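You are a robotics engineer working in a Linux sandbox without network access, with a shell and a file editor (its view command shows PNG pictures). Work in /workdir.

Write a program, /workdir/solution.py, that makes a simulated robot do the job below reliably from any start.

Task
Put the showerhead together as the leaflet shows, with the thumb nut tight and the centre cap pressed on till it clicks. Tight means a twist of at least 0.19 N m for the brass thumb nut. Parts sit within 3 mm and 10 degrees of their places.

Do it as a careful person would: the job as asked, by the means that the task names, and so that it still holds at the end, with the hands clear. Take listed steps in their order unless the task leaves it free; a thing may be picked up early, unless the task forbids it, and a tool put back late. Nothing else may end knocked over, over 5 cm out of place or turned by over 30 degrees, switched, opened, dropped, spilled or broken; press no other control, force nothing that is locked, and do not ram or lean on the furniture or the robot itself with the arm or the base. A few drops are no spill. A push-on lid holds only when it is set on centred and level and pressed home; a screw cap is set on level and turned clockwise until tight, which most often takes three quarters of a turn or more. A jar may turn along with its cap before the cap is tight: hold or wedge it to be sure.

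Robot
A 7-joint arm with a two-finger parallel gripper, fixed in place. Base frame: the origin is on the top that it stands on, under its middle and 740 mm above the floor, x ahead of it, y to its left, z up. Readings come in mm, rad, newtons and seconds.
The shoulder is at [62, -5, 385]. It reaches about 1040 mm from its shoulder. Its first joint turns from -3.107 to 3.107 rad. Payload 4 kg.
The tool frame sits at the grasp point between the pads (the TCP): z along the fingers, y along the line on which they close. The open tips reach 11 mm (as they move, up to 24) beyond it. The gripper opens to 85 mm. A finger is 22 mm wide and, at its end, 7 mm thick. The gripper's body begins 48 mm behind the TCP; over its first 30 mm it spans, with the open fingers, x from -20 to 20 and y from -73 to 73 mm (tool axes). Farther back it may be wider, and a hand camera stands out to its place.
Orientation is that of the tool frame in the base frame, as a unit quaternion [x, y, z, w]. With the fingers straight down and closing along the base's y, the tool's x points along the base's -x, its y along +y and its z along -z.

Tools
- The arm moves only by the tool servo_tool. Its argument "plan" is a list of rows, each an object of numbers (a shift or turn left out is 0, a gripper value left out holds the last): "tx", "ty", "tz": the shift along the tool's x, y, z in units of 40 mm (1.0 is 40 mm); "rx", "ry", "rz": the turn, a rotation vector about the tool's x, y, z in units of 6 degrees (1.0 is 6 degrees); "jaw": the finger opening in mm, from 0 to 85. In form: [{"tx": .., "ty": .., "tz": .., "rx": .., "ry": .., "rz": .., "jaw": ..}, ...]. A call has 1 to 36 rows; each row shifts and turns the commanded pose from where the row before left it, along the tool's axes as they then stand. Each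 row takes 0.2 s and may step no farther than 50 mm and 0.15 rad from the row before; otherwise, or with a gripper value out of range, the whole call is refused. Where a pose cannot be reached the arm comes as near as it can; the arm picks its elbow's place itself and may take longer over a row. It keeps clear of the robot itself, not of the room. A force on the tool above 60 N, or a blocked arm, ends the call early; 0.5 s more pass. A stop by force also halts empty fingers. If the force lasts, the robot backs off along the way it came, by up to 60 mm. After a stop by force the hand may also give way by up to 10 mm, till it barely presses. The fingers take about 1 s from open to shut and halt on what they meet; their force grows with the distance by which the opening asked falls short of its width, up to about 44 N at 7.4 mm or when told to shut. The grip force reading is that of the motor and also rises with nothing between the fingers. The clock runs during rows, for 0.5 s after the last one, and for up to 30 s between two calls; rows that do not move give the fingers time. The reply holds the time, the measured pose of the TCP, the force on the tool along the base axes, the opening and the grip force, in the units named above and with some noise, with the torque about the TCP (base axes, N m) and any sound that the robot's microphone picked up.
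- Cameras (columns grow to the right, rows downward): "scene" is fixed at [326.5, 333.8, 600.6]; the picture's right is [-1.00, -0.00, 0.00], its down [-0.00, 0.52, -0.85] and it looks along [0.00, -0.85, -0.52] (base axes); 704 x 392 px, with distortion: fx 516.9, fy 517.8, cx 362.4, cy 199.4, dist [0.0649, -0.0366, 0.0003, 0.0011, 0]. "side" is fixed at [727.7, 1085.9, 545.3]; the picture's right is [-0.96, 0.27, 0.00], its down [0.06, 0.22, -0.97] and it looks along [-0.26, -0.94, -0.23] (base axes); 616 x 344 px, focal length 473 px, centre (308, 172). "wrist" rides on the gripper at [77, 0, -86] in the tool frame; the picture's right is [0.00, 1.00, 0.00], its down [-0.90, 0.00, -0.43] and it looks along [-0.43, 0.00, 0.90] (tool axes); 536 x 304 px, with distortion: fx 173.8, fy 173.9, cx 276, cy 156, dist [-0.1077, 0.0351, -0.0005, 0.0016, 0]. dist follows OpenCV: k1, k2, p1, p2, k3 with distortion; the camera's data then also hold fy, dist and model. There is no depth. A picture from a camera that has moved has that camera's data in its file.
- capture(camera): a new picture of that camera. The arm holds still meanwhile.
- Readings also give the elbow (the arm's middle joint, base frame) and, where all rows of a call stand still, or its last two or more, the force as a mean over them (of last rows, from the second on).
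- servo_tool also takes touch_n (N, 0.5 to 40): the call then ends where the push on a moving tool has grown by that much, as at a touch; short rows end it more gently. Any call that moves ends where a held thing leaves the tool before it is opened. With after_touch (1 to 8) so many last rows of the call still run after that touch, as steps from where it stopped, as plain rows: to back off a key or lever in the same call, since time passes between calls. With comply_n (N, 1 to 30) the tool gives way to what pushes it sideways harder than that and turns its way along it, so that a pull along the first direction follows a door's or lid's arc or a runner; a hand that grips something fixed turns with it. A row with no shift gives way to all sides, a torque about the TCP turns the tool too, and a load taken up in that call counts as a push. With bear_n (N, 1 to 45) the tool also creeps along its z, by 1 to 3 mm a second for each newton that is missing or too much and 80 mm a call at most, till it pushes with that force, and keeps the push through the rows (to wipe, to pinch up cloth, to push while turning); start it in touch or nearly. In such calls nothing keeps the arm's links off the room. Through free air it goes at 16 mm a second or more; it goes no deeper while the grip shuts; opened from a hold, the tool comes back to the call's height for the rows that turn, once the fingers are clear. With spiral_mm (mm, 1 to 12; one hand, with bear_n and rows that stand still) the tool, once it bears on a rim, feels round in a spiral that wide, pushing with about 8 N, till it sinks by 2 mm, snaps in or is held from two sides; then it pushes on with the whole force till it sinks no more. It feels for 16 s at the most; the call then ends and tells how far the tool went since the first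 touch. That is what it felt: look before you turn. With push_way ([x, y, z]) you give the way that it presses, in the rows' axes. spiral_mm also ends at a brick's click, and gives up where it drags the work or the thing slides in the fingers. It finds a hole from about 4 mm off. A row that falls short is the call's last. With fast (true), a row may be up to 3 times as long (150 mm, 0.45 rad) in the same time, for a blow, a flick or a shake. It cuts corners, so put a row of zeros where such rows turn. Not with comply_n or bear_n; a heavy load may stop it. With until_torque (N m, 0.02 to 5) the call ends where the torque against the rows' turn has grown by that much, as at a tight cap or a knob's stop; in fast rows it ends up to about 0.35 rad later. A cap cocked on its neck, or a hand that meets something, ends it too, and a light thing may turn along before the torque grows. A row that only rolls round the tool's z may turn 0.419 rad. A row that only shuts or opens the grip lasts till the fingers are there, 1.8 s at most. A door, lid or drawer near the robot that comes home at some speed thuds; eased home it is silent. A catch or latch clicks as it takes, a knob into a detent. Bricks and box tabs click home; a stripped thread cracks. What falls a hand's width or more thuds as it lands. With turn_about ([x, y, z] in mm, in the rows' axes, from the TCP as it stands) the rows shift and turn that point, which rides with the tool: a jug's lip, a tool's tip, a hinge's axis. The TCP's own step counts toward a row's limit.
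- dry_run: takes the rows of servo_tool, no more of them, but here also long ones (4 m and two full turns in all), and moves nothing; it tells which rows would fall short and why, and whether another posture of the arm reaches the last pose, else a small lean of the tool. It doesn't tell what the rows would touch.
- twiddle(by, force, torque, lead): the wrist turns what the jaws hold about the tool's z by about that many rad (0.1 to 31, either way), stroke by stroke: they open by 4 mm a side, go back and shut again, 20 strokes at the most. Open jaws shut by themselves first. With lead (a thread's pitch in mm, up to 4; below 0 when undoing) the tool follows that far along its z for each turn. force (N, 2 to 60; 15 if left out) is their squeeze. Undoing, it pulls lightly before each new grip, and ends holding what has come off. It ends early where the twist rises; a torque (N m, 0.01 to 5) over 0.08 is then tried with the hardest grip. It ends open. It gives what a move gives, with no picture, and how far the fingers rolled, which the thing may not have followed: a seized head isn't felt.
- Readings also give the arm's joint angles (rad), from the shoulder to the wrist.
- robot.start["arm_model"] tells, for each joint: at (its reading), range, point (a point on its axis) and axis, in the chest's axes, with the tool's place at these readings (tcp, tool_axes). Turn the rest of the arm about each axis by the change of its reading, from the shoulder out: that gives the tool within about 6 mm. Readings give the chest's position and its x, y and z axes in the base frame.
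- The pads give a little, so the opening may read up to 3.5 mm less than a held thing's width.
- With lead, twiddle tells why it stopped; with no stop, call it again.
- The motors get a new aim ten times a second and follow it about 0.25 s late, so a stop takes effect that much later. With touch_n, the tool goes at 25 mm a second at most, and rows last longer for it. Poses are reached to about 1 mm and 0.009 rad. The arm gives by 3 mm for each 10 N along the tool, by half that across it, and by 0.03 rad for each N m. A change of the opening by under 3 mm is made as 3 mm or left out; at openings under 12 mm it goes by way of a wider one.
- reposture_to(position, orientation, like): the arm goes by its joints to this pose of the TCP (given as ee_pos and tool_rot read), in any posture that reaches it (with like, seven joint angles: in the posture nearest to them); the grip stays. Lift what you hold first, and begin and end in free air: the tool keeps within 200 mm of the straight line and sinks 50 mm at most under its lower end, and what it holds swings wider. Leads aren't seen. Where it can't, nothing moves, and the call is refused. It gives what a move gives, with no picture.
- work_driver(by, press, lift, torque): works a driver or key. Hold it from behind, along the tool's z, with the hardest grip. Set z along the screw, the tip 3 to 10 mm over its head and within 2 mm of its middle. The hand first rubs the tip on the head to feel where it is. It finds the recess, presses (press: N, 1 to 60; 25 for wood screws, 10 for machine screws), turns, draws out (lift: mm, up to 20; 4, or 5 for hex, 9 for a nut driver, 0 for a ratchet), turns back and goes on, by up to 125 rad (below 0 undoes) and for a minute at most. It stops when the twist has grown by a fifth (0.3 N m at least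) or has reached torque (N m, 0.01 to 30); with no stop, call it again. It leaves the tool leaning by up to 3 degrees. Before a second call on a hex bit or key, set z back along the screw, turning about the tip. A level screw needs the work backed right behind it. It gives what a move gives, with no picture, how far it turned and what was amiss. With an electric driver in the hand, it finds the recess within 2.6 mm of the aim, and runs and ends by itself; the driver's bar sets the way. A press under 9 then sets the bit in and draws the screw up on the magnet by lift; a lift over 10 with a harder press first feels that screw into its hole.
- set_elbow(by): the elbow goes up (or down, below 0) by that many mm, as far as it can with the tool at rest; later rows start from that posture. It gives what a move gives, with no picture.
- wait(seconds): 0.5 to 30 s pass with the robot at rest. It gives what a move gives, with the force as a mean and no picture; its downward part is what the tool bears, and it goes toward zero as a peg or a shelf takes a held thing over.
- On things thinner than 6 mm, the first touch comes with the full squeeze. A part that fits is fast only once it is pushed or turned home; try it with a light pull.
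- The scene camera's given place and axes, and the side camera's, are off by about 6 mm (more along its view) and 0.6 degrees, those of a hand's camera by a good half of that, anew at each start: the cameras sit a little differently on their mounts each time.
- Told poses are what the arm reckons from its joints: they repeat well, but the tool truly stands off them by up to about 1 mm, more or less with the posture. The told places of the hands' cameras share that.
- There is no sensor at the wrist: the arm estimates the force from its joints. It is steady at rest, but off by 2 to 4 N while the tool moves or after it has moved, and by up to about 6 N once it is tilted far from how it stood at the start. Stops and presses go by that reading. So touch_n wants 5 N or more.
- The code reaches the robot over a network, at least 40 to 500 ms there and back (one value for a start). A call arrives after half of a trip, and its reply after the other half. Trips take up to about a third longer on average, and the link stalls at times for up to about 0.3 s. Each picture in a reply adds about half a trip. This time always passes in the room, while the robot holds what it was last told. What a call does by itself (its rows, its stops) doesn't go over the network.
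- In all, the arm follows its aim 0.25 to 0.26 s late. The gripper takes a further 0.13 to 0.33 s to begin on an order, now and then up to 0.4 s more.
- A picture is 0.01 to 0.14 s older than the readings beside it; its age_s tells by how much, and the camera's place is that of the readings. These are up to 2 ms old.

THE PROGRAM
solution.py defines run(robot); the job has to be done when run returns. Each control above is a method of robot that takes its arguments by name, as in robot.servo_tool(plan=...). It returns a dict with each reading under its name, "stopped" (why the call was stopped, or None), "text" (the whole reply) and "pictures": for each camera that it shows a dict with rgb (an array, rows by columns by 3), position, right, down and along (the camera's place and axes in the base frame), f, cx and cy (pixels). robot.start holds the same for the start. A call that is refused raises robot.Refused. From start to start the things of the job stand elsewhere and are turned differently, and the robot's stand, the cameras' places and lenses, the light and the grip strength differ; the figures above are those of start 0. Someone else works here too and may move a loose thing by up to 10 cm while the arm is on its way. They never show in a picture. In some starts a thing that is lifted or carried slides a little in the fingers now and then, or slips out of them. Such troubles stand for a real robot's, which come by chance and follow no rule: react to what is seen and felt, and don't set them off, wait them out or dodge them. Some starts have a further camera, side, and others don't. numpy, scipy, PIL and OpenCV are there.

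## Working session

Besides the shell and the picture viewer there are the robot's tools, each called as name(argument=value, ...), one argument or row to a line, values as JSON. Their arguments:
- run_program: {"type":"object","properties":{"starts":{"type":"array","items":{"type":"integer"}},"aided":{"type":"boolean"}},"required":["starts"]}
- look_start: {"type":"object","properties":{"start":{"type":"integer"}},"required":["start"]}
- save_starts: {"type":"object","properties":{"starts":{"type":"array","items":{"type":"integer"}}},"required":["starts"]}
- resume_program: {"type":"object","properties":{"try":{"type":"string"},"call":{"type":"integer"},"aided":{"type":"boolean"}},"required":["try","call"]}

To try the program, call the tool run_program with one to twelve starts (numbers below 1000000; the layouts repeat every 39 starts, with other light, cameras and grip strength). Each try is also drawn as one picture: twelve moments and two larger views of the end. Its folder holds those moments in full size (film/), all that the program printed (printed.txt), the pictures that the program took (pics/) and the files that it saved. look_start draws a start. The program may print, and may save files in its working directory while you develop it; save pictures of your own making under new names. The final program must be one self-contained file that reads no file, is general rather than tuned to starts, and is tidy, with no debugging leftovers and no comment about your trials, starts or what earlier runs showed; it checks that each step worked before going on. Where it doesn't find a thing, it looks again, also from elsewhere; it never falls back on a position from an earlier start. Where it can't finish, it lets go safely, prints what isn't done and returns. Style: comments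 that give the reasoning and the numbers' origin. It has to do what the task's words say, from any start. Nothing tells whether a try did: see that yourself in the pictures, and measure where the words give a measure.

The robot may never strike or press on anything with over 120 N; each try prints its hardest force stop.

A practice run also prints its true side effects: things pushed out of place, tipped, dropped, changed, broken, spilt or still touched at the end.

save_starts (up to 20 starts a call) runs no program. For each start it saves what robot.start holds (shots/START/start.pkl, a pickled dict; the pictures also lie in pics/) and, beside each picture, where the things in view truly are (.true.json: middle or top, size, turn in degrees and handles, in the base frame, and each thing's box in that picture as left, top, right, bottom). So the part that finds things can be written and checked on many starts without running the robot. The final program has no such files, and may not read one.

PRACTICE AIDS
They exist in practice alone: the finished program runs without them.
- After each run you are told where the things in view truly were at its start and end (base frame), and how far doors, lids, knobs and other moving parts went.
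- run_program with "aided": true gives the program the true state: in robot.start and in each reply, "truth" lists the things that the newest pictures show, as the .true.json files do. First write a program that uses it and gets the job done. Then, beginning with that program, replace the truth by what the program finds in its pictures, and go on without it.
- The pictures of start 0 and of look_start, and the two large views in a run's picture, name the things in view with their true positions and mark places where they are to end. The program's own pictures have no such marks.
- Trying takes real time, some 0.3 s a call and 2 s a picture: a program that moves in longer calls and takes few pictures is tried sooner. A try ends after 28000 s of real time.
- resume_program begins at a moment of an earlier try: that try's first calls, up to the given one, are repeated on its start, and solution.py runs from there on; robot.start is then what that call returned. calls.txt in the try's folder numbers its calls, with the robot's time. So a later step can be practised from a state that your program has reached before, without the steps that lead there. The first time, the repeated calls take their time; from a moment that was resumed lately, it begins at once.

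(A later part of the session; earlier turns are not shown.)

View /workdir/dev/m0.png

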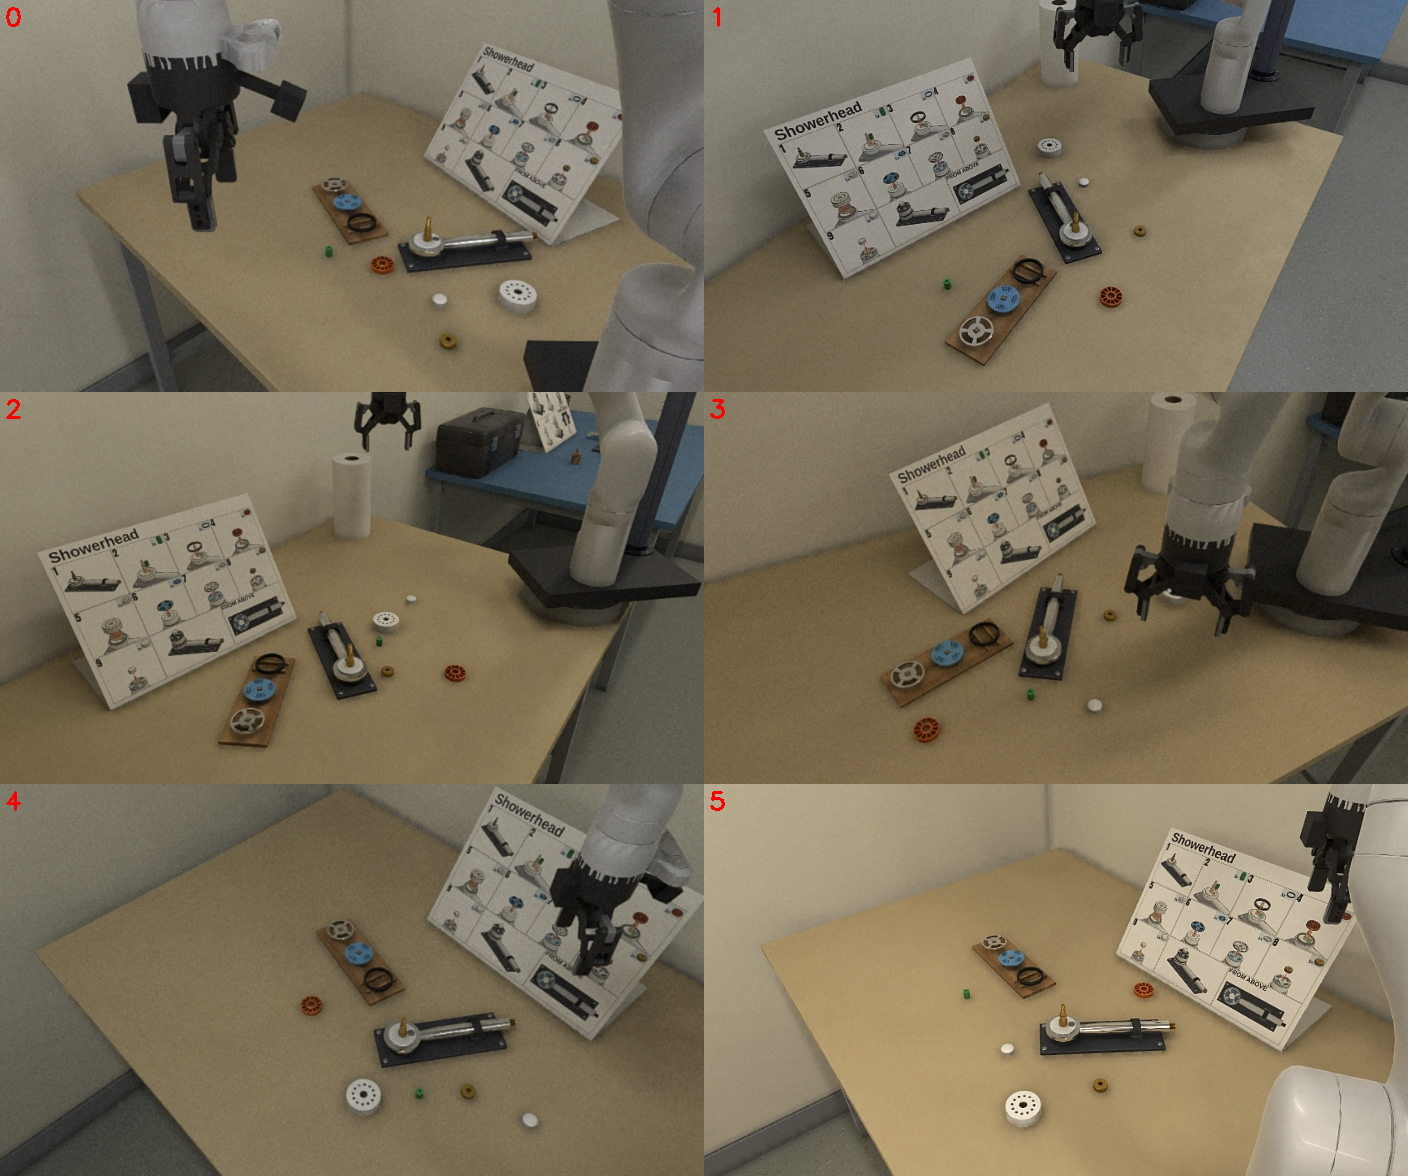

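View /workdir/dev/m6.png

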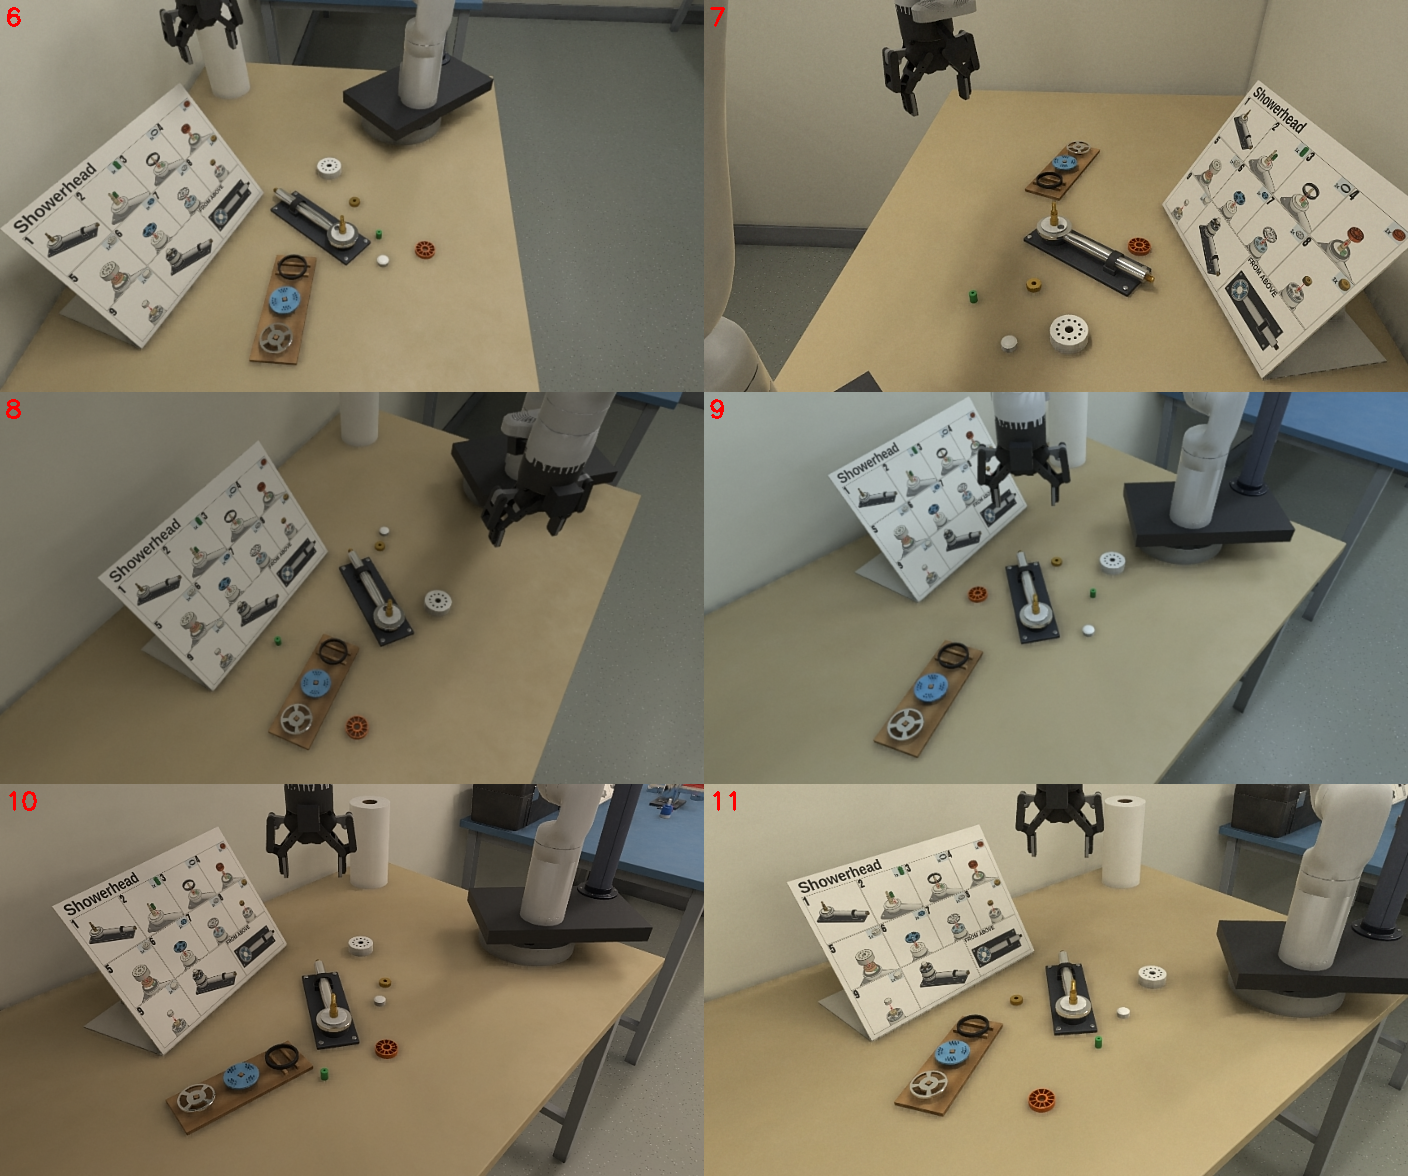

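```bash
cd /workdir; python3 -c "
import pickle, json, numpy as np
for i in range(39):
    s=pickle.load(open(f'shots/{i}/start.pkl','rb'))
    t=json.load(open(f'shots/{i}/pics/000_scene.true.json'))['things']
    print(i,s['ee_pos'],s['tool_rot'],s['chest position'],np.round(s['pictures']['scene']['position']),np.round(s['pictures']['scene']['along'],2),list(s['pictures']), s['pictures']['wrist']['f'],s['pictures']['wrist']['rgb'].shape)
    print('    ',' | '.join(f\"{x['name'].split()[-1]} {x['centre'][0]:.0f},{x['centre'][1]:.0f} {x['size'][0]:.0f}x{x['size'][2]:.0f} z{x['foot_top_z'][0]:.0f}\" for x in t))
"
```

```text
0 [476.3, -108.6, 328.3] [0.0, 1.0, 0.0, 0.0] [-0.0, 0.1, 384.8] [326. 334. 601.] [ 0.   -0.85 -0.52] ['scene', 'wrist', 'side'] 173.8 (304, 536, 3)
     limiter 392,-426 13x19 z0 | seal 331,-507 58x8 z16 | rotor 294,-393 42x10 z0 | chamber 74,-309 58x21 z0 | mat 362,-579 57x9 z20 | plate 392,-651 58x4 z20 | nut 200,-216 26x10 z0 | cap 202,-302 24x13 z0
1 [269.8, -372.5, 359.4] [-0.001, 1.0, 0.0, 0.0] [-0.0, 0.0, 384.8] [1063. -588.  780.] [-0.73  0.14 -0.67] ['scene', 'wrist', 'side'] 173.8 (304, 536, 3)
     limiter 414,-684 13x19 z0 | seal 422,-532 58x8 z16 | rotor 502,-389 42x10 z0 | chamber 32,-421 58x21 z0 | mat 479,-584 57x9 z20 | plate 537,-637 58x4 z20 | nut 350,-285 26x10 z0 | cap 174,-365 24x13 z0
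2 [-171.0, -426.9, 347.0] [0.0, 1.0, 0.0, 0.0] [0.0, 0.1, 384.8] [ 993. -672.  686.] [-0.84  0.14 -0.53] ['scene', 'wrist', 'side'] 173.8 (304, 536, 3)
     limiter 108,-489 13x19 z0 | seal 160,-719 58x8 z16 | rotor 227,-358 42x10 z0 | chamber 42,-462 58x21 z0 | mat 236,-738 57x9 z20 | plate 312,-757 58x4 z20 | nut 202,-489 26x10 z0 | cap -51,-381 24x13 z0 | roll -467,-467 112x230 z0
3 [415.6, -228.8, 276.6] [-0.001, 1.0, 0.0, 0.0] [-0.0, -0.0, 384.7] [ 893. -227.  743.] [-0.7  -0.22 -0.68] ['scene', 'wrist', 'side'] 173.8 (304, 536, 3)
     limiter 406,-453 13x19 z0 | seal 308,-583 58x8 z16 | rotor 518,-592 42x10 z0 | chamber 75,-258 58x21 z0 | mat 373,-627 57x9 z20 | plate 437,-671 58x4 z20 | nut 175,-370 26x10 z0 | cap 393,-341 24x13 z0
4 [96.8, -449.5, 286.6] [0.0, 1.0, 0.0, 0.0] [0.0, -0.0, 384.7] [394.  56. 826.] [-0.   -0.63 -0.78] ['scene', 'wrist', 'side'] 173.8 (304, 536, 3)
     limiter 293,-359 13x19 z0 | seal 358,-602 58x8 z16 | rotor 489,-548 42x10 z0 | chamber 388,-352 58x21 z0 | mat 397,-669 57x9 z20 | plate 436,-737 58x4 z20 | nut 208,-365 26x10 z0 | cap 114,-313 24x13 z0 | leaflet 35,-691 420x265 z0
5 [-60.9, -455.1, 330.5] [0.0, 1.0, 0.0, 0.0] [0.1, 0.0, 384.8] [224. 245. 706.] [ 0.1  -0.78 -0.62] ['scene', 'wrist', 'side'] 173.8 (304, 536, 3)
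     limiter 535,-560 13x19 z0 | seal 411,-623 58x8 z16 | rotor 167,-621 42x10 z0 | chamber 362,-283 58x21 z0 | mat 464,-680 57x9 z20 | plate 517,-737 58x4 z20 | nut 240,-351 26x10 z0 | cap 418,-415 24x13 z0 | leaflet 11,-684 420x265 z0 | roll -360,-361 112x230 z0
6 [-75.6, -453.8, 335.1] [0.0, 1.0, 0.0, 0.0] [0.1, 0.1, 384.8] [ 782. -767.  816.] [-0.54  0.43 -0.73] ['scene', 'wrist', 'side'] 173.8 (304, 536, 3)
     limiter 283,-318 13x19 z0 | seal 244,-513 58x8 z16 | rotor 373,-267 42x10 z0 | chamber 46,-278 58x21 z0 | mat 300,-567 57x9 z20 | plate 356,-621 58x4 z20 | nut 170,-296 26x10 z0 | cap 339,-355 24x13 z0 | leaflet 28,-674 420x265 z0 | roll -431,-290 112x230 z0
7 [369.8, -398.1, 287.0] [-0.001, 1.0, 0.0, 0.0] [0.0, -0.1, 384.7] [-319.  -45.  623.] [ 0.62 -0.54 -0.57] ['scene', 'wrist', 'side'] 173.8 (304, 536, 3)
     limiter 219,-329 13x19 z0 | seal 391,-639 58x8 z16 | rotor 123,-633 42x10 z0 | chamber 56,-395 58x21 z0 | mat 421,-711 57x9 z20 | plate 451,-783 58x4 z20 | nut 176,-422 26x10 z0 | cap 106,-319 24x13 z0 | board 421,-711 230x26 z0
8 [456.8, -252.8, 341.4] [-0.001, 1.0, 0.001, -0.001] [0.1, 0.1, 384.9] [ 894. -607.  857.] [-0.59  0.14 -0.8 ] ['scene', 'wrist', 'side'] 173.8 (304, 536, 3)
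     limiter 344,-662 13x19 z0 | seal 402,-555 58x8 z16 | rotor 562,-543 42x10 z0 | chamber 332,-306 58x21 z0 | mat 464,-602 57x9 z20 | plate 526,-649 58x4 z20 | nut 132,-384 26x10 z0 | cap 87,-361 24x13 z0
9 [265.0, -360.3, 296.9] [-0.001, 1.0, -0.001, 0.0] [0.1, 0.1, 384.7] [ 956. -327.  749.] [-0.71  0.03 -0.7 ] ['scene', 'wrist', 'side'] 173.8 (304, 536, 3)
     limiter 204,-230 13x19 z0 | seal 370,-511 58x8 z16 | rotor 191,-482 42x10 z0 | chamber 108,-176 58x21 z0 | mat 441,-542 57x9 z20 | plate 513,-572 58x4 z20 | nut 90,-305 26x10 z0 | cap 309,-248 24x13 z0 | board 441,-542 230x26 z0 | leaflet -21,-572 420x265 z0
10 [239.9, -487.9, 294.9] [-0.001, 1.0, -0.001, 0.0] [0.0, 0.0, 384.8] [1083. -435.  659.] [-0.81  0.03 -0.58] ['scene', 'wrist', 'side'] 173.8 (304, 536, 3)
     limiter 440,-476 13x19 z0 | seal 404,-550 58x8 z16 | rotor 375,-364 42x10 z0 | chamber 25,-399 58x21 z0 | mat 450,-613 57x9 z20 | plate 495,-676 58x4 z20 | nut 167,-351 26x10 z0 | cap 232,-367 24x13 z0 | leaflet 144,-755 420x265 z0 | board 450,-613 230x26 z0
11 [50.4, -451.5, 298.3] [0.0, 1.0, -0.001, 0.0] [0.0, -0.1, 384.7] [ 930. -376.  601.] [-0.83 -0.05 -0.55] ['scene', 'wrist', 'side'] 173.8 (304, 536, 3)
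     limiter 217,-375 13x19 z0 | seal 197,-603 58x8 z16 | rotor 356,-460 42x10 z0 | chamber -1,-268 58x21 z0 | mat 273,-621 57x9 z20 | plate 349,-639 58x4 z20 | nut 91,-541 26x10 z0 | cap 122,-330 24x13 z0 | leaflet 5,-732 420x265 z0 | board 273,-621 230x26 z0
12 [547.0, -183.1, 318.7] [0.0, 1.0, 0.0, 0.0] [-0.1, -0.1, 384.8] [1032.  310.  827.] [-0.47 -0.52 -0.72] ['scene', 'wrist', 'side'] 173.8 (304, 536, 3)
     limiter 458,-166 13x19 z0 | seal 698,-200 58x8 z16 | rotor 669,-87 42x10 z0 | chamber 590,-324 58x21 z0 | mat 767,-236 57x9 z20 | plate 836,-272 58x4 z20 | nut 275,-405 26x10 z0 | cap 391,-374 24x13 z0 | board 767,-236 230x26 z0 | leaflet 627,-545 420x265 z0
13 [440.8, -37.5, 371.2] [0.0, 1.0, 0.0, 0.001] [0.0, 0.0, 384.8] [1163. -236.  711.] [-0.63  0.49 -0.6 ] ['scene', 'wrist', 'side'] 173.8 (304, 536, 3)
     limiter 737,129 13x19 z0 | seal 383,323 58x8 z16 | rotor 457,229 42x10 z0 | chamber 823,408 58x21 z0 | mat 307,342 57x9 z20 | plate 231,361 58x4 z20 | nut 566,393 26x10 z0 | cap 666,168 24x13 z0
14 [328.0, 439.6, 284.9] [0.0, 1.0, 0.0, 0.0] [0.2, 0.0, 384.9] [1075.  661.  776.] [-0.58 -0.48 -0.66] ['scene', 'wrist', 'side'] 173.8 (304, 536, 3)
     limiter 411,238 13x19 z0 | seal 727,160 58x8 z16 | rotor 527,285 42x10 z0 | chamber 613,-4 58x21 z0 | mat 789,113 57x9 z20 | plate 851,66 58x4 z20 | nut 571,214 26x10 z0 | cap 511,183 24x13 z0
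15 [205.3, -396.7, 362.0] [0.0, 1.0, 0.0, 0.0] [0.1, -0.1, 384.8] [1018. -451.  726.] [-0.8   0.03 -0.6 ] ['scene', 'wrist', 'side'] 173.8 (304, 536, 3)
     limiter 199,-359 13x19 z0 | seal 322,-569 58x8 z16 | rotor 414,-415 42x10 z0 | chamber -8,-395 58x21 z0 | mat 357,-639 57x9 z20 | plate 392,-709 58x4 z20 | nut 71,-349 26x10 z0 | cap 159,-575 24x13 z0 | leaflet -9,-659 420x265 z0
16 [-11.1, -459.6, 339.5] [-0.001, 1.0, 0.0, 0.0] [-0.1, -0.1, 384.9] [ 924. -490.  720.] [-0.76  0.11 -0.64] ['scene', 'wrist', 'side'] 173.8 (304, 536, 3)
     limiter 470,-485 13x19 z0 | seal 250,-551 58x8 z16 | rotor 431,-525 42x10 z0 | chamber 158,-283 58x21 z0 | mat 310,-601 57x9 z20 | plate 370,-650 58x4 z20 | nut 62,-290 26x10 z0 | cap 239,-199 24x13 z0 | leaflet 51,-635 420x265 z0
17 [541.0, -114.9, 275.2] [-0.001, 1.0, 0.0, 0.001] [-0.1, -0.1, 384.6] [1075. -313.  669.] [-0.82 -0.12 -0.56] ['scene', 'wrist', 'side'] 173.8 (304, 536, 3)
     limiter 528,-508 13x19 z0 | seal 396,-565 58x8 z16 | rotor 268,-352 42x10 z0 | chamber 33,-284 58x21 z0 | mat 426,-637 57x9 z20 | plate 456,-709 58x4 z20 | nut 152,-348 26x10 z0 | cap 9,-511 24x13 z0
18 [290.4, -459.7, 302.5] [0.0, 1.0, -0.001, 0.0] [0.0, -0.0, 384.8] [1002. -535.  611.] [-0.88  0.07 -0.47] ['scene', 'wrist', 'side'] 173.8 (304, 536, 3)
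     limiter 342,-446 13x19 z0 | seal 165,-660 58x8 z16 | rotor 274,-501 42x10 z0 | chamber 125,-392 58x21 z0 | mat 229,-705 57x9 z20 | plate 293,-749 58x4 z20 | nut 117,-296 26x10 z0 | cap -20,-451 24x13 z0 | board 229,-705 230x26 z0
19 [184.1, -461.9, 313.3] [-0.001, 1.0, 0.0, 0.0] [-0.0, 0.1, 384.9] [394. 154. 872.] [ 0.   -0.62 -0.78] ['scene', 'wrist', 'side'] 173.8 (304, 536, 3)
     limiter 544,-431 13x19 z0 | seal 265,-551 58x8 z16 | rotor 560,-612 42x10 z0 | chamber 333,-243 58x21 z0 | mat 340,-571 57x9 z20 | plate 416,-591 58x4 z20 | nut 211,-256 26x10 z0 | cap 243,-442 24x13 z0 | leaflet 6,-579 420x265 z0 | board 340,-571 230x26 z0
20 [-121.2, -443.0, 295.3] [-0.001, 1.0, 0.001, 0.0] [0.1, -0.1, 384.8] [ 890. -563.  691.] [-0.76  0.21 -0.61] ['scene', 'wrist', 'side'] 173.8 (304, 536, 3)
     limiter 345,-421 13x19 z0 | seal 214,-580 58x8 z16 | rotor 107,-539 42x10 z0 | chamber 88,-333 58x21 z0 | mat 253,-647 57x9 z20 | plate 293,-715 58x4 z20 | nut 271,-309 26x10 z0 | cap -4,-247 24x13 z0 | leaflet -15,-718 420x265 z0 | roll -467,-325 112x230 z0
21 [252.4, -385.8, 378.2] [0.0, 1.0, 0.0, 0.0] [-0.1, -0.1, 384.8] [985. 484. 662.] [-0.57 -0.62 -0.53] ['scene', 'wrist', 'side'] 173.8 (304, 536, 3)
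     limiter 553,26 13x19 z0 | seal 571,-82 58x8 z16 | rotor 504,-256 42x10 z0 | chamber 223,-127 58x21 z0 | mat 647,-69 57x9 z20 | plate 724,-55 58x4 z20 | nut 205,-230 26x10 z0 | cap 369,-18 24x13 z0 | leaflet 506,-432 420x265 z0
22 [-29.8, -459.3, 297.9] [-0.001, 1.0, -0.001, 0.0] [-0.0, 0.1, 384.8] [ 710. -718.  793.] [-0.59  0.28 -0.76] ['scene', 'wrist', 'side'] 173.8 (304, 536, 3)
     limiter 139,-577 13x19 z0 | seal 162,-667 58x8 z16 | rotor 149,-362 42x10 z0 | chamber -43,-402 58x21 z0 | mat 219,-721 57x9 z20 | plate 275,-775 58x4 z20 | nut 32,-377 26x10 z0 | cap 33,-308 24x13 z0 | leaflet -109,-699 420x265 z0
23 [341.5, -273.1, 330.5] [0.0, 1.0, 0.0, 0.0] [0.1, -0.0, 384.8] [1118. -525.  634.] [-0.81  0.2  -0.55] ['scene', 'wrist', 'side'] 173.8 (304, 536, 3)
     limiter 301,-552 13x19 z0 | seal 391,-586 58x8 z16 | rotor 349,-277 42x10 z0 | chamber 190,-222 58x21 z0 | mat 459,-625 57x9 z20 | plate 527,-664 58x4 z20 | nut 230,-289 26x10 z0 | cap 177,-311 24x13 z0
24 [477.4, 260.3, 319.7] [0.001, 1.0, 0.0, 0.0] [0.0, 0.1, 384.8] [-116.  849.  890.] [ 0.44 -0.44 -0.78] ['scene', 'wrist', 'side'] 173.8 (304, 536, 3)
     limiter 274,441 13x19 z0 | seal 400,422 58x8 z16 | rotor 355,739 42x10 z0 | chamber 265,157 58x21 z0 | mat 403,500 57x9 z20 | plate 405,578 58x4 z20 | nut 204,440 26x10 z0 | cap 152,380 24x13 z0 | leaflet 573,310 420x265 z0 | board 403,500 230x26 z0
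25 [285.2, -360.5, 338.2] [0.0, 1.0, 0.0, 0.0] [-0.1, 0.1, 384.9] [ 910. -572.  784.] [-0.72  0.1  -0.69] ['scene', 'wrist', 'side'] 173.8 (304, 536, 3)
     limiter 276,-797 13x19 z0 | seal 297,-614 58x8 z16 | rotor 351,-394 42x10 z0 | chamber 198,-321 58x21 z0 | mat 359,-661 57x9 z20 | plate 421,-709 58x4 z20 | nut 43,-427 26x10 z0 | cap -20,-439 24x13 z0
26 [436.2, -352.9, 295.8] [0.0, 1.0, 0.0, 0.0] [-0.0, 0.1, 384.8] [ 794. -533.  875.] [-0.58  0.08 -0.81] ['scene', 'wrist', 'side'] 173.8 (304, 536, 3)
     limiter 338,-532 13x19 z0 | seal 314,-616 58x8 z16 | rotor 390,-425 42x10 z0 | chamber 204,-405 58x21 z0 | mat 370,-671 57x9 z20 | plate 426,-725 58x4 z20 | nut 59,-277 26x10 z0 | cap 23,-430 24x13 z0 | board 370,-671 230x26 z0
27 [3.0, -459.7, 317.3] [-0.001, 1.0, 0.0, 0.0] [0.0, -0.0, 384.8] [1143. -304.  642.] [-0.88  0.01 -0.48] ['scene', 'wrist', 'side'] 173.8 (304, 536, 3)
     limiter 120,-337 13x19 z0 | seal 369,-517 58x8 z16 | rotor 263,-230 42x10 z0 | chamber 147,-241 58x21 z0 | mat 399,-589 57x9 z20 | plate 429,-661 58x4 z20 | nut 296,-164 26x10 z0 | cap 3,-249 24x13 z0 | leaflet -43,-562 420x265 z0
28 [-95.4, -449.8, 382.7] [-0.001, 1.0, 0.0, 0.0] [-0.0, -0.1, 384.7] [319. 283. 728.] [-0.09 -0.78 -0.62] ['scene', 'wrist', 'side'] 173.8 (304, 536, 3)
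     limiter 253,-300 13x19 z0 | seal 340,-461 58x8 z16 | rotor 197,-339 42x10 z0 | chamber 66,-271 58x21 z0 | mat 366,-535 57x9 z20 | plate 393,-608 58x4 z20 | nut 132,-525 26x10 z0 | cap 81,-509 24x13 z0 | leaflet 56,-705 420x265 z0
29 [501.5, -297.3, 301.2] [0.0, 1.0, 0.0, 0.0] [-0.0, 0.0, 384.8] [ 866. -574.  848.] [-0.62  0.23 -0.75] ['scene', 'wrist', 'side'] 173.8 (304, 536, 3)
     limiter 349,-396 13x19 z0 | seal 289,-530 58x8 z16 | rotor 127,-467 42x10 z0 | chamber -113,-337 58x21 z0 | mat 354,-573 57x9 z20 | plate 419,-616 58x4 z20 | nut 153,-252 26x10 z0 | cap 70,-294 24x13 z0 | board 354,-573 230x26 z0
30 [356.8, 266.9, 327.5] [0.0, 1.0, 0.0, 0.0] [0.0, -0.2, 384.8] [ 890.  758. 1175.] [-0.48 -0.24 -0.84] ['scene', 'wrist', 'side'] 173.8 (304, 536, 3)
     limiter 276,625 13x19 z0 | seal 85,414 58x8 z16 | rotor 306,393 42x10 z0 | chamber 371,472 58x21 z0 | mat 36,353 57x9 z20 | plate -12,292 58x4 z20 | nut 408,720 26x10 z0 | cap 284,760 24x13 z0
31 [347.0, -356.8, 324.2] [-0.001, 1.0, 0.0, 0.0] [0.0, 0.0, 384.9] [ 826. -589.  872.] [-0.55  0.17 -0.82] ['scene', 'wrist', 'side'] 173.8 (304, 536, 3)
     limiter 190,-365 13x19 z0 | seal 252,-620 58x8 z16 | rotor 483,-495 42x10 z0 | chamber 14,-400 58x21 z0 | mat 327,-640 57x9 z20 | plate 403,-659 58x4 z20 | nut 435,-404 26x10 z0 | cap 270,-326 24x13 z0 | board 327,-640 230x26 z0
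32 [-67.3, -453.9, 318.3] [0.001, 1.0, 0.001, 0.0] [0.1, 0.0, 384.6] [1157. -547. 1044.] [-0.72  0.09 -0.69] ['scene', 'wrist', 'side'] 173.8 (304, 536, 3)
     limiter 298,-352 13x19 z0 | seal 254,-693 58x8 z16 | rotor 380,-452 42x10 z0 | chamber 118,-427 58x21 z0 | mat 325,-725 57x9 z20 | plate 396,-757 58x4 z20 | nut 65,-334 26x10 z0 | cap 194,-449 24x13 z0 | leaflet 43,-760 420x265 z0 | roll -431,-432 112x230 z0
33 [56.8, -452.1, 317.1] [0.0, 1.0, 0.0, 0.0] [0.2, -0.1, 384.8] [ 942. -516.  729.] [-0.78  0.09 -0.61] ['scene', 'wrist', 'side'] 173.8 (304, 536, 3)
     limiter 335,-584 13x19 z0 | seal 224,-677 58x8 z16 | rotor 364,-668 42x10 z0 | chamber 316,-505 58x21 z0 | mat 280,-732 57x9 z20 | plate 335,-787 58x4 z20 | nut 216,-353 26x10 z0 | cap 26,-433 24x13 z0 | leaflet 0,-768 420x265 z0
34 [455.5, 296.9, 342.7] [0.001, 1.0, 0.001, 0.0] [0.1, 0.0, 384.8] [ 19. 394. 939.] [ 0.51 -0.23 -0.83] ['scene', 'wrist', 'side'] 173.8 (304, 536, 3)
     limiter 522,255 13x19 z0 | seal 583,115 58x8 z16 | rotor 850,85 42x10 z0 | chamber 348,210 58x21 z0 | mat 653,80 57x9 z20 | plate 723,45 58x4 z20 | nut 408,326 26x10 z0 | cap 280,122 24x13 z0 | board 653,80 230x26 z0
35 [481.8, -208.0, 332.3] [-0.001, 1.0, 0.0, 0.0] [-0.2, 0.2, 384.8] [ 970. -559.  752.] [-0.77  0.13 -0.63] ['scene', 'wrist', 'side'] 173.8 (304, 536, 3)
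     limiter 167,-416 13x19 z0 | seal 310,-660 58x8 z16 | rotor 374,-441 42x10 z0 | chamber -4,-455 58x21 z0 | mat 342,-731 57x9 z20 | plate 373,-803 58x4 z20 | nut 82,-429 26x10 z0 | cap 27,-388 24x13 z0
36 [14.3, -459.5, 358.4] [-0.002, 1.0, 0.0, 0.0] [-0.2, -0.1, 384.8] [ 890. -380.  832.] [-0.73 -0.12 -0.67] ['scene', 'wrist', 'side'] 173.8 (304, 536, 3)
     limiter 391,-764 13x19 z0 | seal 228,-614 58x8 z16 | rotor 132,-356 42x10 z0 | chamber 298,-438 58x21 z0 | mat 280,-672 57x9 z20 | plate 333,-729 58x4 z20 | nut 199,-368 26x10 z0 | cap -137,-469 24x13 z0 | leaflet 67,-731 420x265 z0
37 [517.8, -148.9, 317.5] [0.0, 1.0, 0.0, 0.0] [-0.1, -0.1, 384.6] [ 940. -747.  783.] [-0.53  0.51 -0.67] ['scene', 'wrist', 'side'] 173.8 (304, 536, 3)
     limiter 265,-293 13x19 z0 | seal 440,-82 58x8 z16 | rotor 785,-182 42x10 z0 | chamber 497,-281 58x21 z0 | mat 363,-96 57x9 z20 | plate 286,-111 58x4 z20 | nut 707,-94 26x10 z0 | cap 723,28 24x13 z0 | board 363,-96 230x26 z0 | leaflet 383,145 420x265 z0
38 [168.2, -427.9, 329.0] [0.0, 1.0, 0.0, 0.0] [0.3, 0.2, 384.9] [ 930. -668.  837.] [-0.67  0.26 -0.7 ] ['scene', 'wrist', 'side'] 173.8 (304, 536, 3)
     limiter 210,-352 13x19 z0 | seal 211,-696 58x8 z16 | rotor 408,-369 42x10 z0 | chamber 139,-380 58x21 z0 | mat 253,-762 57x9 z20 | plate 295,-827 58x4 z20 | nut 70,-319 26x10 z0 | cap -55,-484 24x13 z0 | leaflet -64,-709 420x265 z0
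```

```bash
cd /workdir; python3 -c "
import cv2, numpy as np
L=[12,13,14,21,24,30,34,37]
ims=[]
for i in L:
    im=cv2.imread(f'shots/{i}/pics/000_scene.png'); cv2.putText(im,str(i),(5,25),0,0.8,(0,0,255),2); ims.append(im)
cv2.imwrite('dev/mA.png',np.vstack([np.hstack(ims[j:j+2]) for j in (0,2,4,6)]))
im=cv2.imread('shots/2/pics/000_scene.png')[90:330,30:310]
cv2.imwrite('dev/leaf.png',cv2.resize(im,None,fx=5,fy=5,interpolation=cv2.INTER_CUBIC))
"; python3 -c "
import json
for i in (4,5,6,9,12,21,37):
  for c in ('scene','side'):
    for x in json.load(open(f'/workdir/shots/{i}/pics/000_{c}.true.json'))['things'][8:]: print(i,c,x)
"
```

```text
4 scene {'name': 'leaflet', 'centre': [35.0, -691.0, 133.0], 'size': [420.0, 193.0, 265.0], 'yaw': 131.0, 'tilt': 0, 'foot_top_z': [0.0, 265.0], 'box': [427, 0, 707, 258]}
4 side {'name': 'leaflet', 'centre': [35.0, -691.0, 133.0], 'size': [420.0, 193.0, 265.0], 'yaw': 131.0, 'tilt': 0, 'foot_top_z': [0.0, 265.0], 'box': [449, 102, 616, 344]}
5 scene {'name': 'leaflet', 'centre': [11.0, -684.0, 133.0], 'size': [420.0, 193.0, 265.0], 'yaw': 139.0, 'tilt': 0, 'foot_top_z': [0.0, 265.0], 'box': [412, 41, 653, 269]}
5 scene {'name': 'kitchen roll', 'centre': [-360.0, -361.0, 115.0], 'size': [112.0, 112.0, 230.0], 'yaw': 135.0, 'tilt': 0, 'foot_top_z': [0.0, 230.0]}
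5 side {'name': 'leaflet', 'centre': [11.0, -684.0, 133.0], 'size': [420.0, 193.0, 265.0], 'yaw': 139.0, 'tilt': 0, 'foot_top_z': [0.0, 265.0], 'box': [151, 89, 318, 223]}
5 side {'name': 'kitchen roll', 'centre': [-360.0, -361.0, 115.0], 'size': [112.0, 112.0, 230.0], 'yaw': 135.0, 'tilt': 0, 'foot_top_z': [0.0, 230.0], 'box': [339, 92, 374, 165]}
6 scene {'name': 'leaflet', 'centre': [28.0, -674.0, 133.0], 'size': [420.0, 193.0, 265.0], 'yaw': 119.0, 'tilt': 0, 'foot_top_z': [0.0, 265.0], 'box': [-1, 81, 263, 351]}
6 scene {'name': 'kitchen roll', 'centre': [-431.0, -290.0, 115.0], 'size': [112.0, 112.0, 230.0], 'yaw': 135.0, 'tilt': 0, 'foot_top_z': [0.0, 230.0], 'box': [195, 3, 250, 99]}
6 side {'name': 'leaflet', 'centre': [28.0, -674.0, 133.0], 'size': [420.0, 193.0, 265.0], 'yaw': 119.0, 'tilt': 0, 'foot_top_z': [0.0, 265.0], 'box': [300, 82, 468, 222]}
6 side {'name': 'kitchen roll', 'centre': [-431.0, -290.0, 115.0], 'size': [112.0, 112.0, 230.0], 'yaw': 135.0, 'tilt': 0, 'foot_top_z': [0.0, 230.0], 'box': [611, 210, 616, 232]}
9 scene {'name': 'oak peg board', 'centre': [441.0, -542.0, 13.0], 'size': [230.0, 84.0, 26.0], 'yaw': 157.0, 'tilt': 0, 'foot_top_z': [0.0, 26.0], 'box': [169, 248, 279, 366]}
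9 scene {'name': 'leaflet', 'centre': [-21.0, -572.0, 133.0], 'size': [420.0, 193.0, 265.0], 'yaw': 147.0, 'tilt': 0, 'foot_top_z': [0.0, 265.0], 'box': [123, 3, 323, 211]}
9 side {'name': 'oak peg board', 'centre': [441.0, -542.0, 13.0], 'size': [230.0, 84.0, 26.0], 'yaw': 157.0, 'tilt': 0, 'foot_top_z': [0.0, 26.0], 'box': [301, 123, 352, 174]}
9 side {'name': 'leaflet', 'centre': [-21.0, -572.0, 133.0], 'size': [420.0, 193.0, 265.0], 'yaw': 147.0, 'tilt': 0, 'foot_top_z': [0.0, 265.0], 'box': [411, 64, 616, 344]}
12 scene {'name': 'oak peg board', 'centre': [767.0, -236.0, 13.0], 'size': [230.0, 84.0, 26.0], 'yaw': 152.0, 'tilt': 0, 'foot_top_z': [0.0, 26.0], 'box': [211, 248, 338, 312]}
12 scene {'name': 'leaflet', 'centre': [627.0, -545.0, 133.0], 'size': [420.0, 193.0, 265.0], 'yaw': 178.0, 'tilt': 0, 'foot_top_z': [0.0, 265.0], 'box': [105, 19, 342, 233]}
12 side {'name': 'oak peg board', 'centre': [767.0, -236.0, 13.0], 'size': [230.0, 84.0, 26.0], 'yaw': 152.0, 'tilt': 0, 'foot_top_z': [0.0, 26.0], 'box': [304, 155, 376, 194]}
12 side {'name': 'leaflet', 'centre': [627.0, -545.0, 133.0], 'size': [420.0, 193.0, 265.0], 'yaw': 178.0, 'tilt': 0, 'foot_top_z': [0.0, 265.0], 'box': [423, 75, 556, 269]}
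21 scene {'name': 'leaflet', 'centre': [506.0, -432.0, 133.0], 'size': [420.0, 193.0, 265.0], 'yaw': -175.0, 'tilt': 0, 'foot_top_z': [0.0, 265.0], 'box': [141, 81, 344, 265]}
21 side {'name': 'leaflet', 'centre': [506.0, -432.0, 133.0], 'size': [420.0, 193.0, 265.0], 'yaw': -175.0, 'tilt': 0, 'foot_top_z': [0.0, 265.0], 'box': [411, 93, 547, 314]}
37 scene {'name': 'oak peg board', 'centre': [363.0, -96.0, 13.0], 'size': [230.0, 84.0, 26.0], 'yaw': 11.0, 'tilt': 0, 'foot_top_z': [0.0, 26.0], 'box': [336, 168, 444, 231]}
37 scene {'name': 'leaflet', 'centre': [383.0, 145.0, 133.0], 'size': [420.0, 193.0, 265.0], 'yaw': -16.0, 'tilt': 0, 'foot_top_z': [0.0, 265.0], 'box': [385, 37, 574, 222]}
37 side {'name': 'oak peg board', 'centre': [363.0, -96.0, 13.0], 'size': [230.0, 84.0, 26.0], 'yaw': 11.0, 'tilt': 0, 'foot_top_z': [0.0, 26.0], 'box': [283, 203, 352, 224]}
37 side {'name': 'leaflet', 'centre': [383.0, 145.0, 133.0], 'size': [420.0, 193.0, 265.0], 'yaw': -16.0, 'tilt': 0, 'foot_top_z': [0.0, 265.0], 'box': [319, 121, 437, 218]}
```

View /workdir/dev/mA.png

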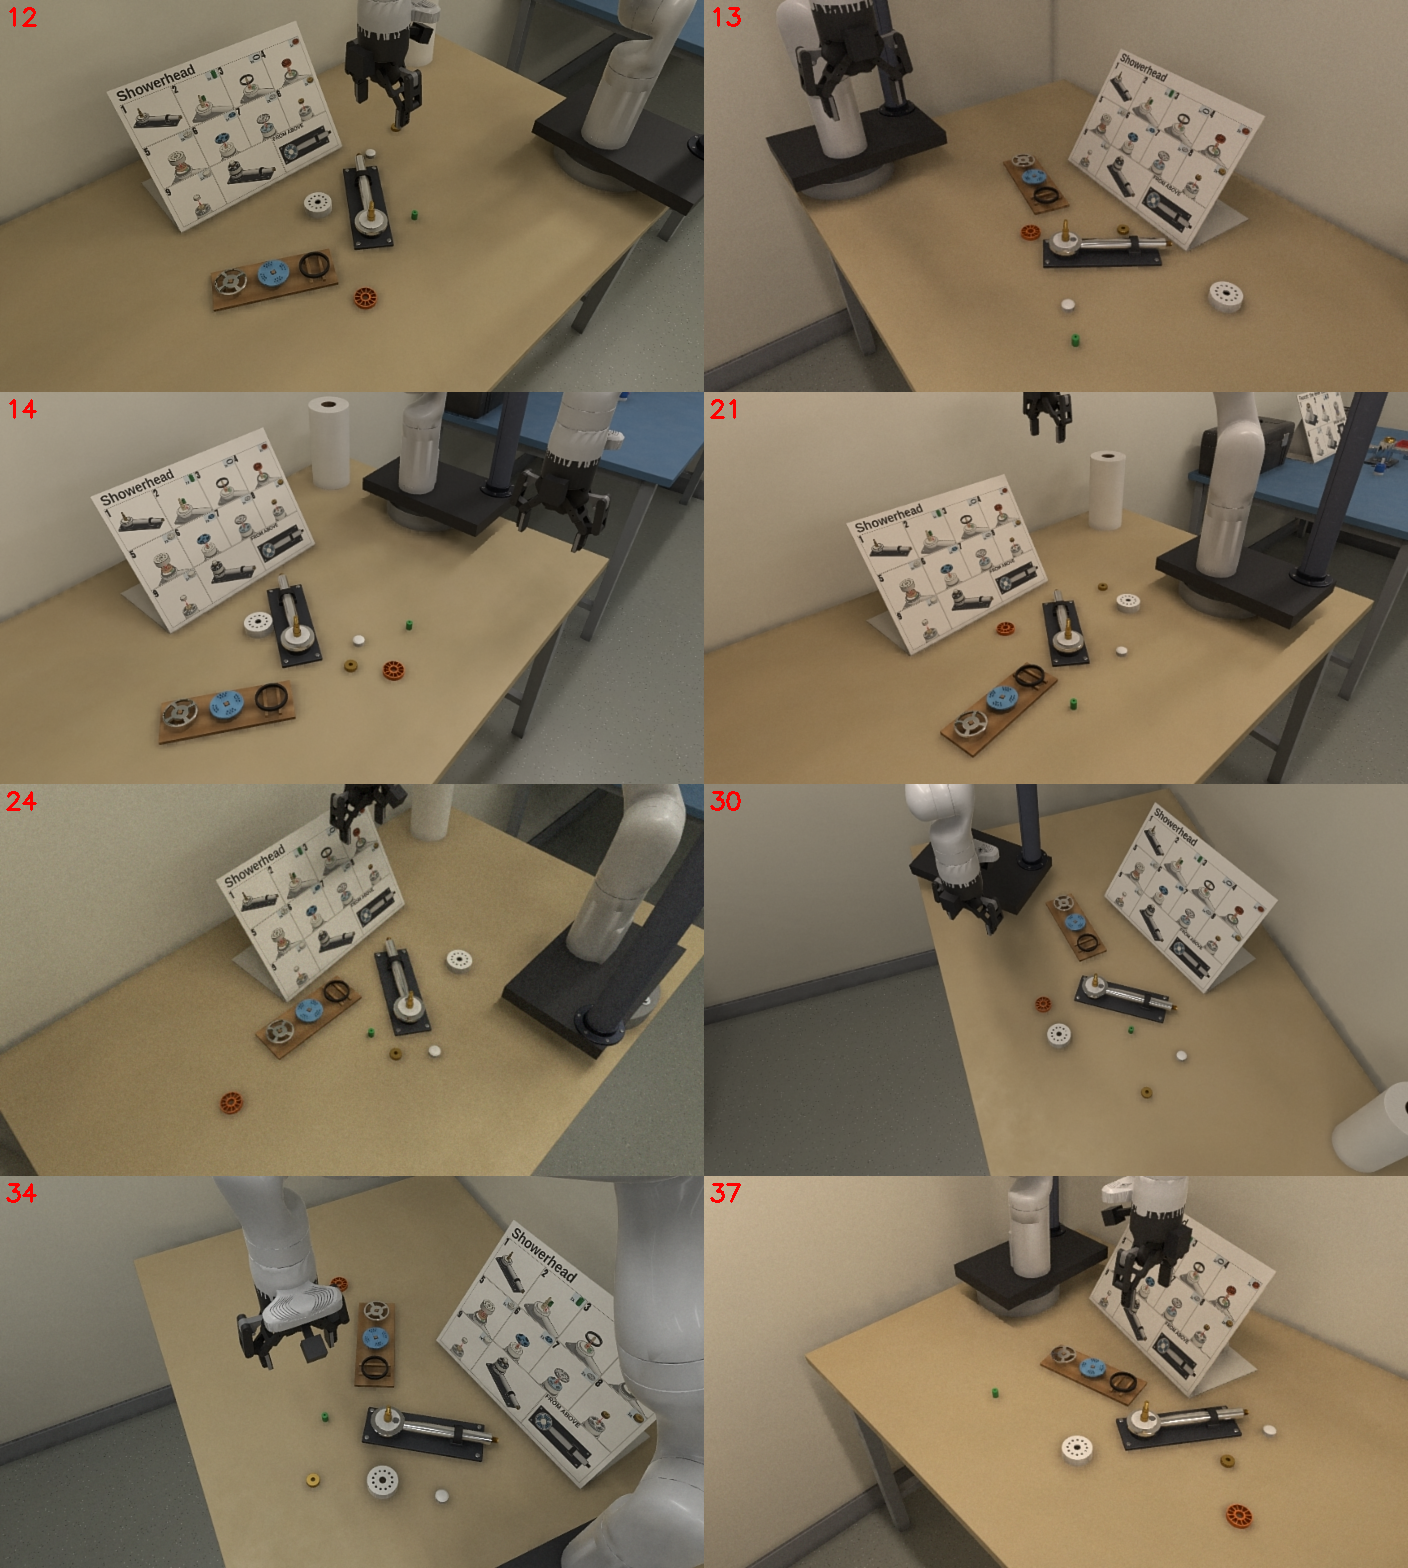

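View /workdir/dev/leaf.png

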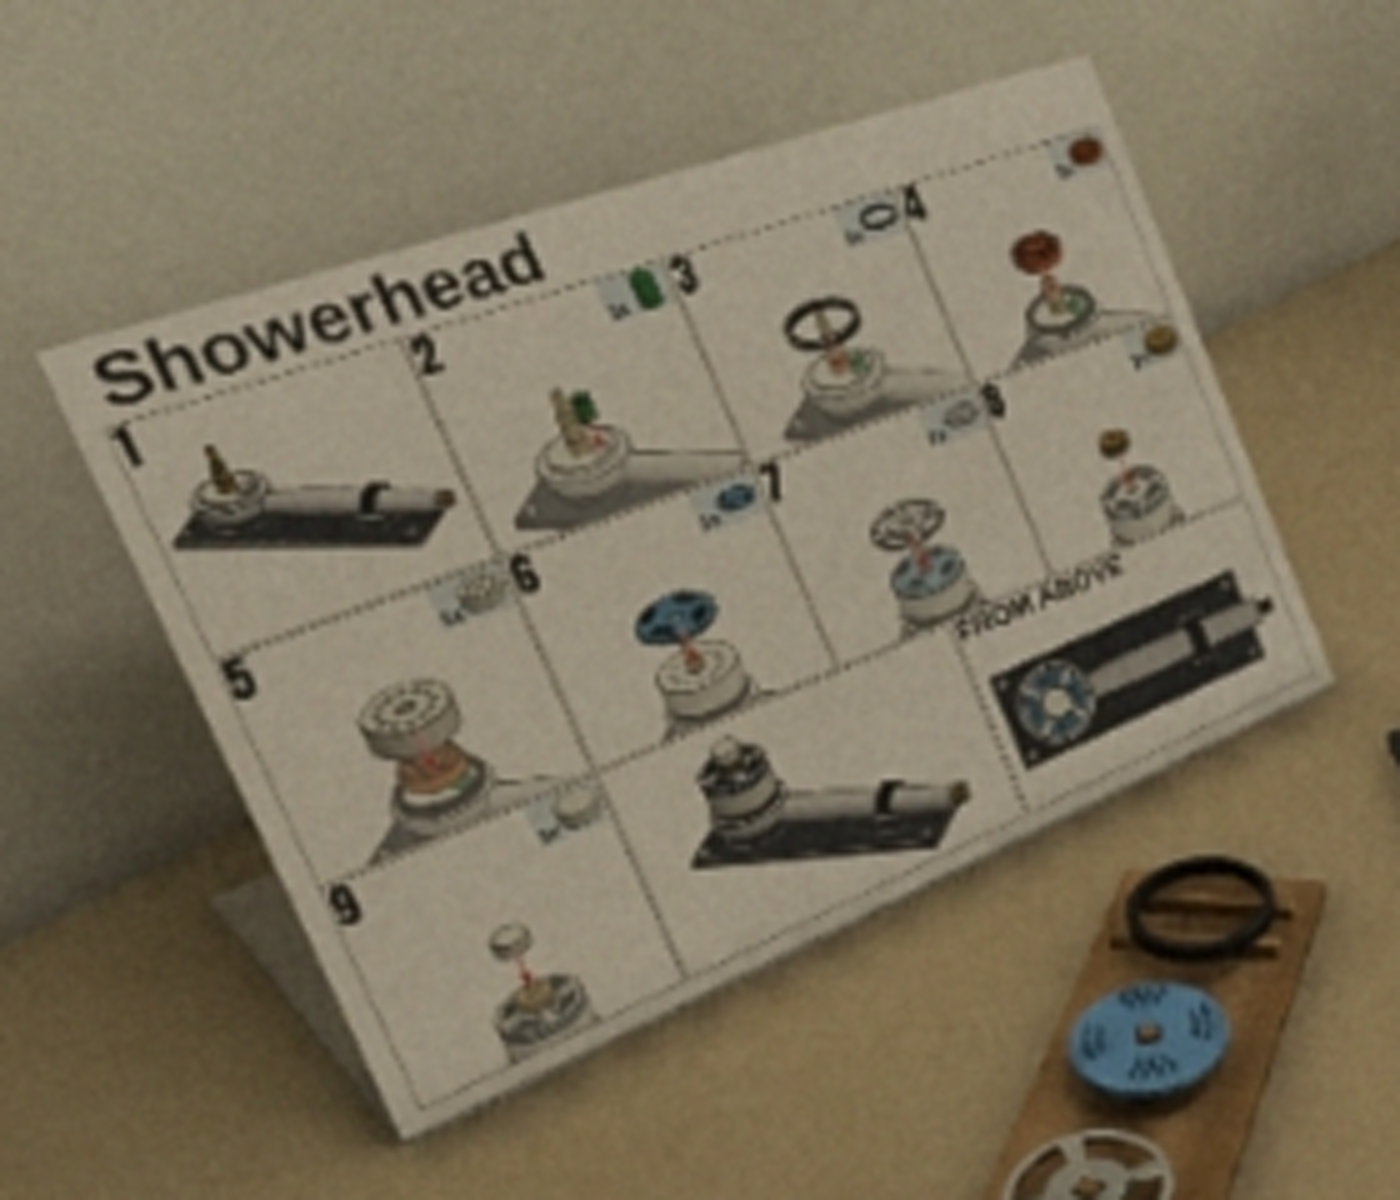

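```bash
cd /workdir; cat > dev/base.py <<'EOF'
import numpy as np, cv2, json, pickle, math
from scipy.spatial.transform import Rotation as Rot

def down(yaw):
    """tool z down, tool x along heading yaw"""
    c,s=math.cos(yaw),math.sin(yaw)
    return np.array([[c,s,0],[s,-c,0],[0,0,-1.]])

class Arm:
    def __init__(s,robot):
        s.r=robot; s.last=robot.start
    @property
    def pos(s): return np.array(s.last['ee_pos'],float)
    @property
    def R(s): return Rot.from_quat(s.last['tool_rot']).as_matrix()
    def rows(s,p,R,step=40,ang=0.13,p0=None,R0=None):
        p0=s.pos if p0 is None else p0; R0=s.R if R0 is None else R0
        rv=Rot.from_matrix(R0.T@R).as_rotvec()
        n=max(1,int(math.ceil(max(np.linalg.norm(p-p0)/step,np.linalg.norm(rv)/ang))))
        out=[]
        for i in range(n):
            Ri=R0@Rot.from_rotvec(rv*i/n).as_matrix()
            d=Ri.T@((p-p0)/n)/40; w=rv/n/math.radians(6)
            out.append(dict(tx=float(d[0]),ty=float(d[1]),tz=float(d[2]),rx=float(w[0]),ry=float(w[1]),rz=float(w[2])))
        return out
    def servo(s,rows,**k):
        s.last=s.r.servo_tool(plan=rows,**k)
        return s.last
    def move(s,p,R=None,jaw=None,step=40,**k):
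        p=np.array(p,float); R=s.R if R is None else R
        rows=s.rows(p,R,step)
        if jaw is not None:
            for r in rows: r['jaw']=jaw
        while rows:
            s.servo(rows[:36],**k); rows=rows[36:]
            if s.last['stopped']: print('STOP',s.last['stopped']); break
        return s.last
    def shot(s,cam='wrist'):
        r=s.r.capture(camera=cam)
        return r['pictures'][cam]
    def say(s,tag=''):
        l=s.last
        print(tag,'t',l['time'],'pos',l['ee_pos'],'F',l['wrist_force'],'T',l['wrist_torque'],'w',l['gripper_width'],'g',l['gripper_force'],'stop',l['stopped'])
CAM=np.array([77.,0,-86])
CAMR=np.array([[0,1,0],[-0.9024,0,-0.4311],[-0.4311,0,0.9024]]).T
EOF
cat > dev/e1.py <<'EOF'
def run(robot):
    a=Arm(robot)
    print(robot.start.get('truth'))
    a.move([200,-450,300],down(math.radians(180)))
    print(a.last['text']); print(a.last.keys(), a.last['pictures'].keys())
    r=robot.capture(camera='wrist'); print(r['text'], r.keys())
    r=robot.capture(camera='scene')
    # leaflet
    c=np.array([35,-691,0.]); y=math.radians(131); ex=np.array([math.cos(y),math.sin(y),0]); fr=np.array([math.sin(y),-math.cos(y),0])
    t=math.radians(26.8); n=fr*math.cos(t)+np.array([0,0,math.sin(t)]); up=-fr*math.sin(t)+np.array([0,0,math.cos(t)])
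    foot=c+96*fr
    # camera axes: right=ex, down=-up, along=-n, pitched down by 20 deg
    def look(u,v,d,pitch):
        p=math.radians(pitch)
        al=-n*math.cos(p)-up*math.sin(p); dn=np.cross(al,ex)
        Rc=np.array([ex,dn,al]).T
        R=Rc@CAMR.T
        U,S,V=np.linalg.svd(R); R=U@V
        cp=foot+u*ex+v*up-al*d
        tcp=cp-R@CAM
        print('clear',(tcp-foot)@n,tcp)
        a.move(tcp,R); a.move(tcp,R); a.say()
        a.shot()
    look(0,170,260,10)
    for u,v in [(-100,215),(0,215),(100,215),(100,130),(0,130),(-100,130),(-100,60),(0,60),(110,60)]:
        look(u,v,150,15)
    look(0,170,260,10)
EOF
cat dev/base.py dev/e1.py > solution.py
```

```text
(no output)
```

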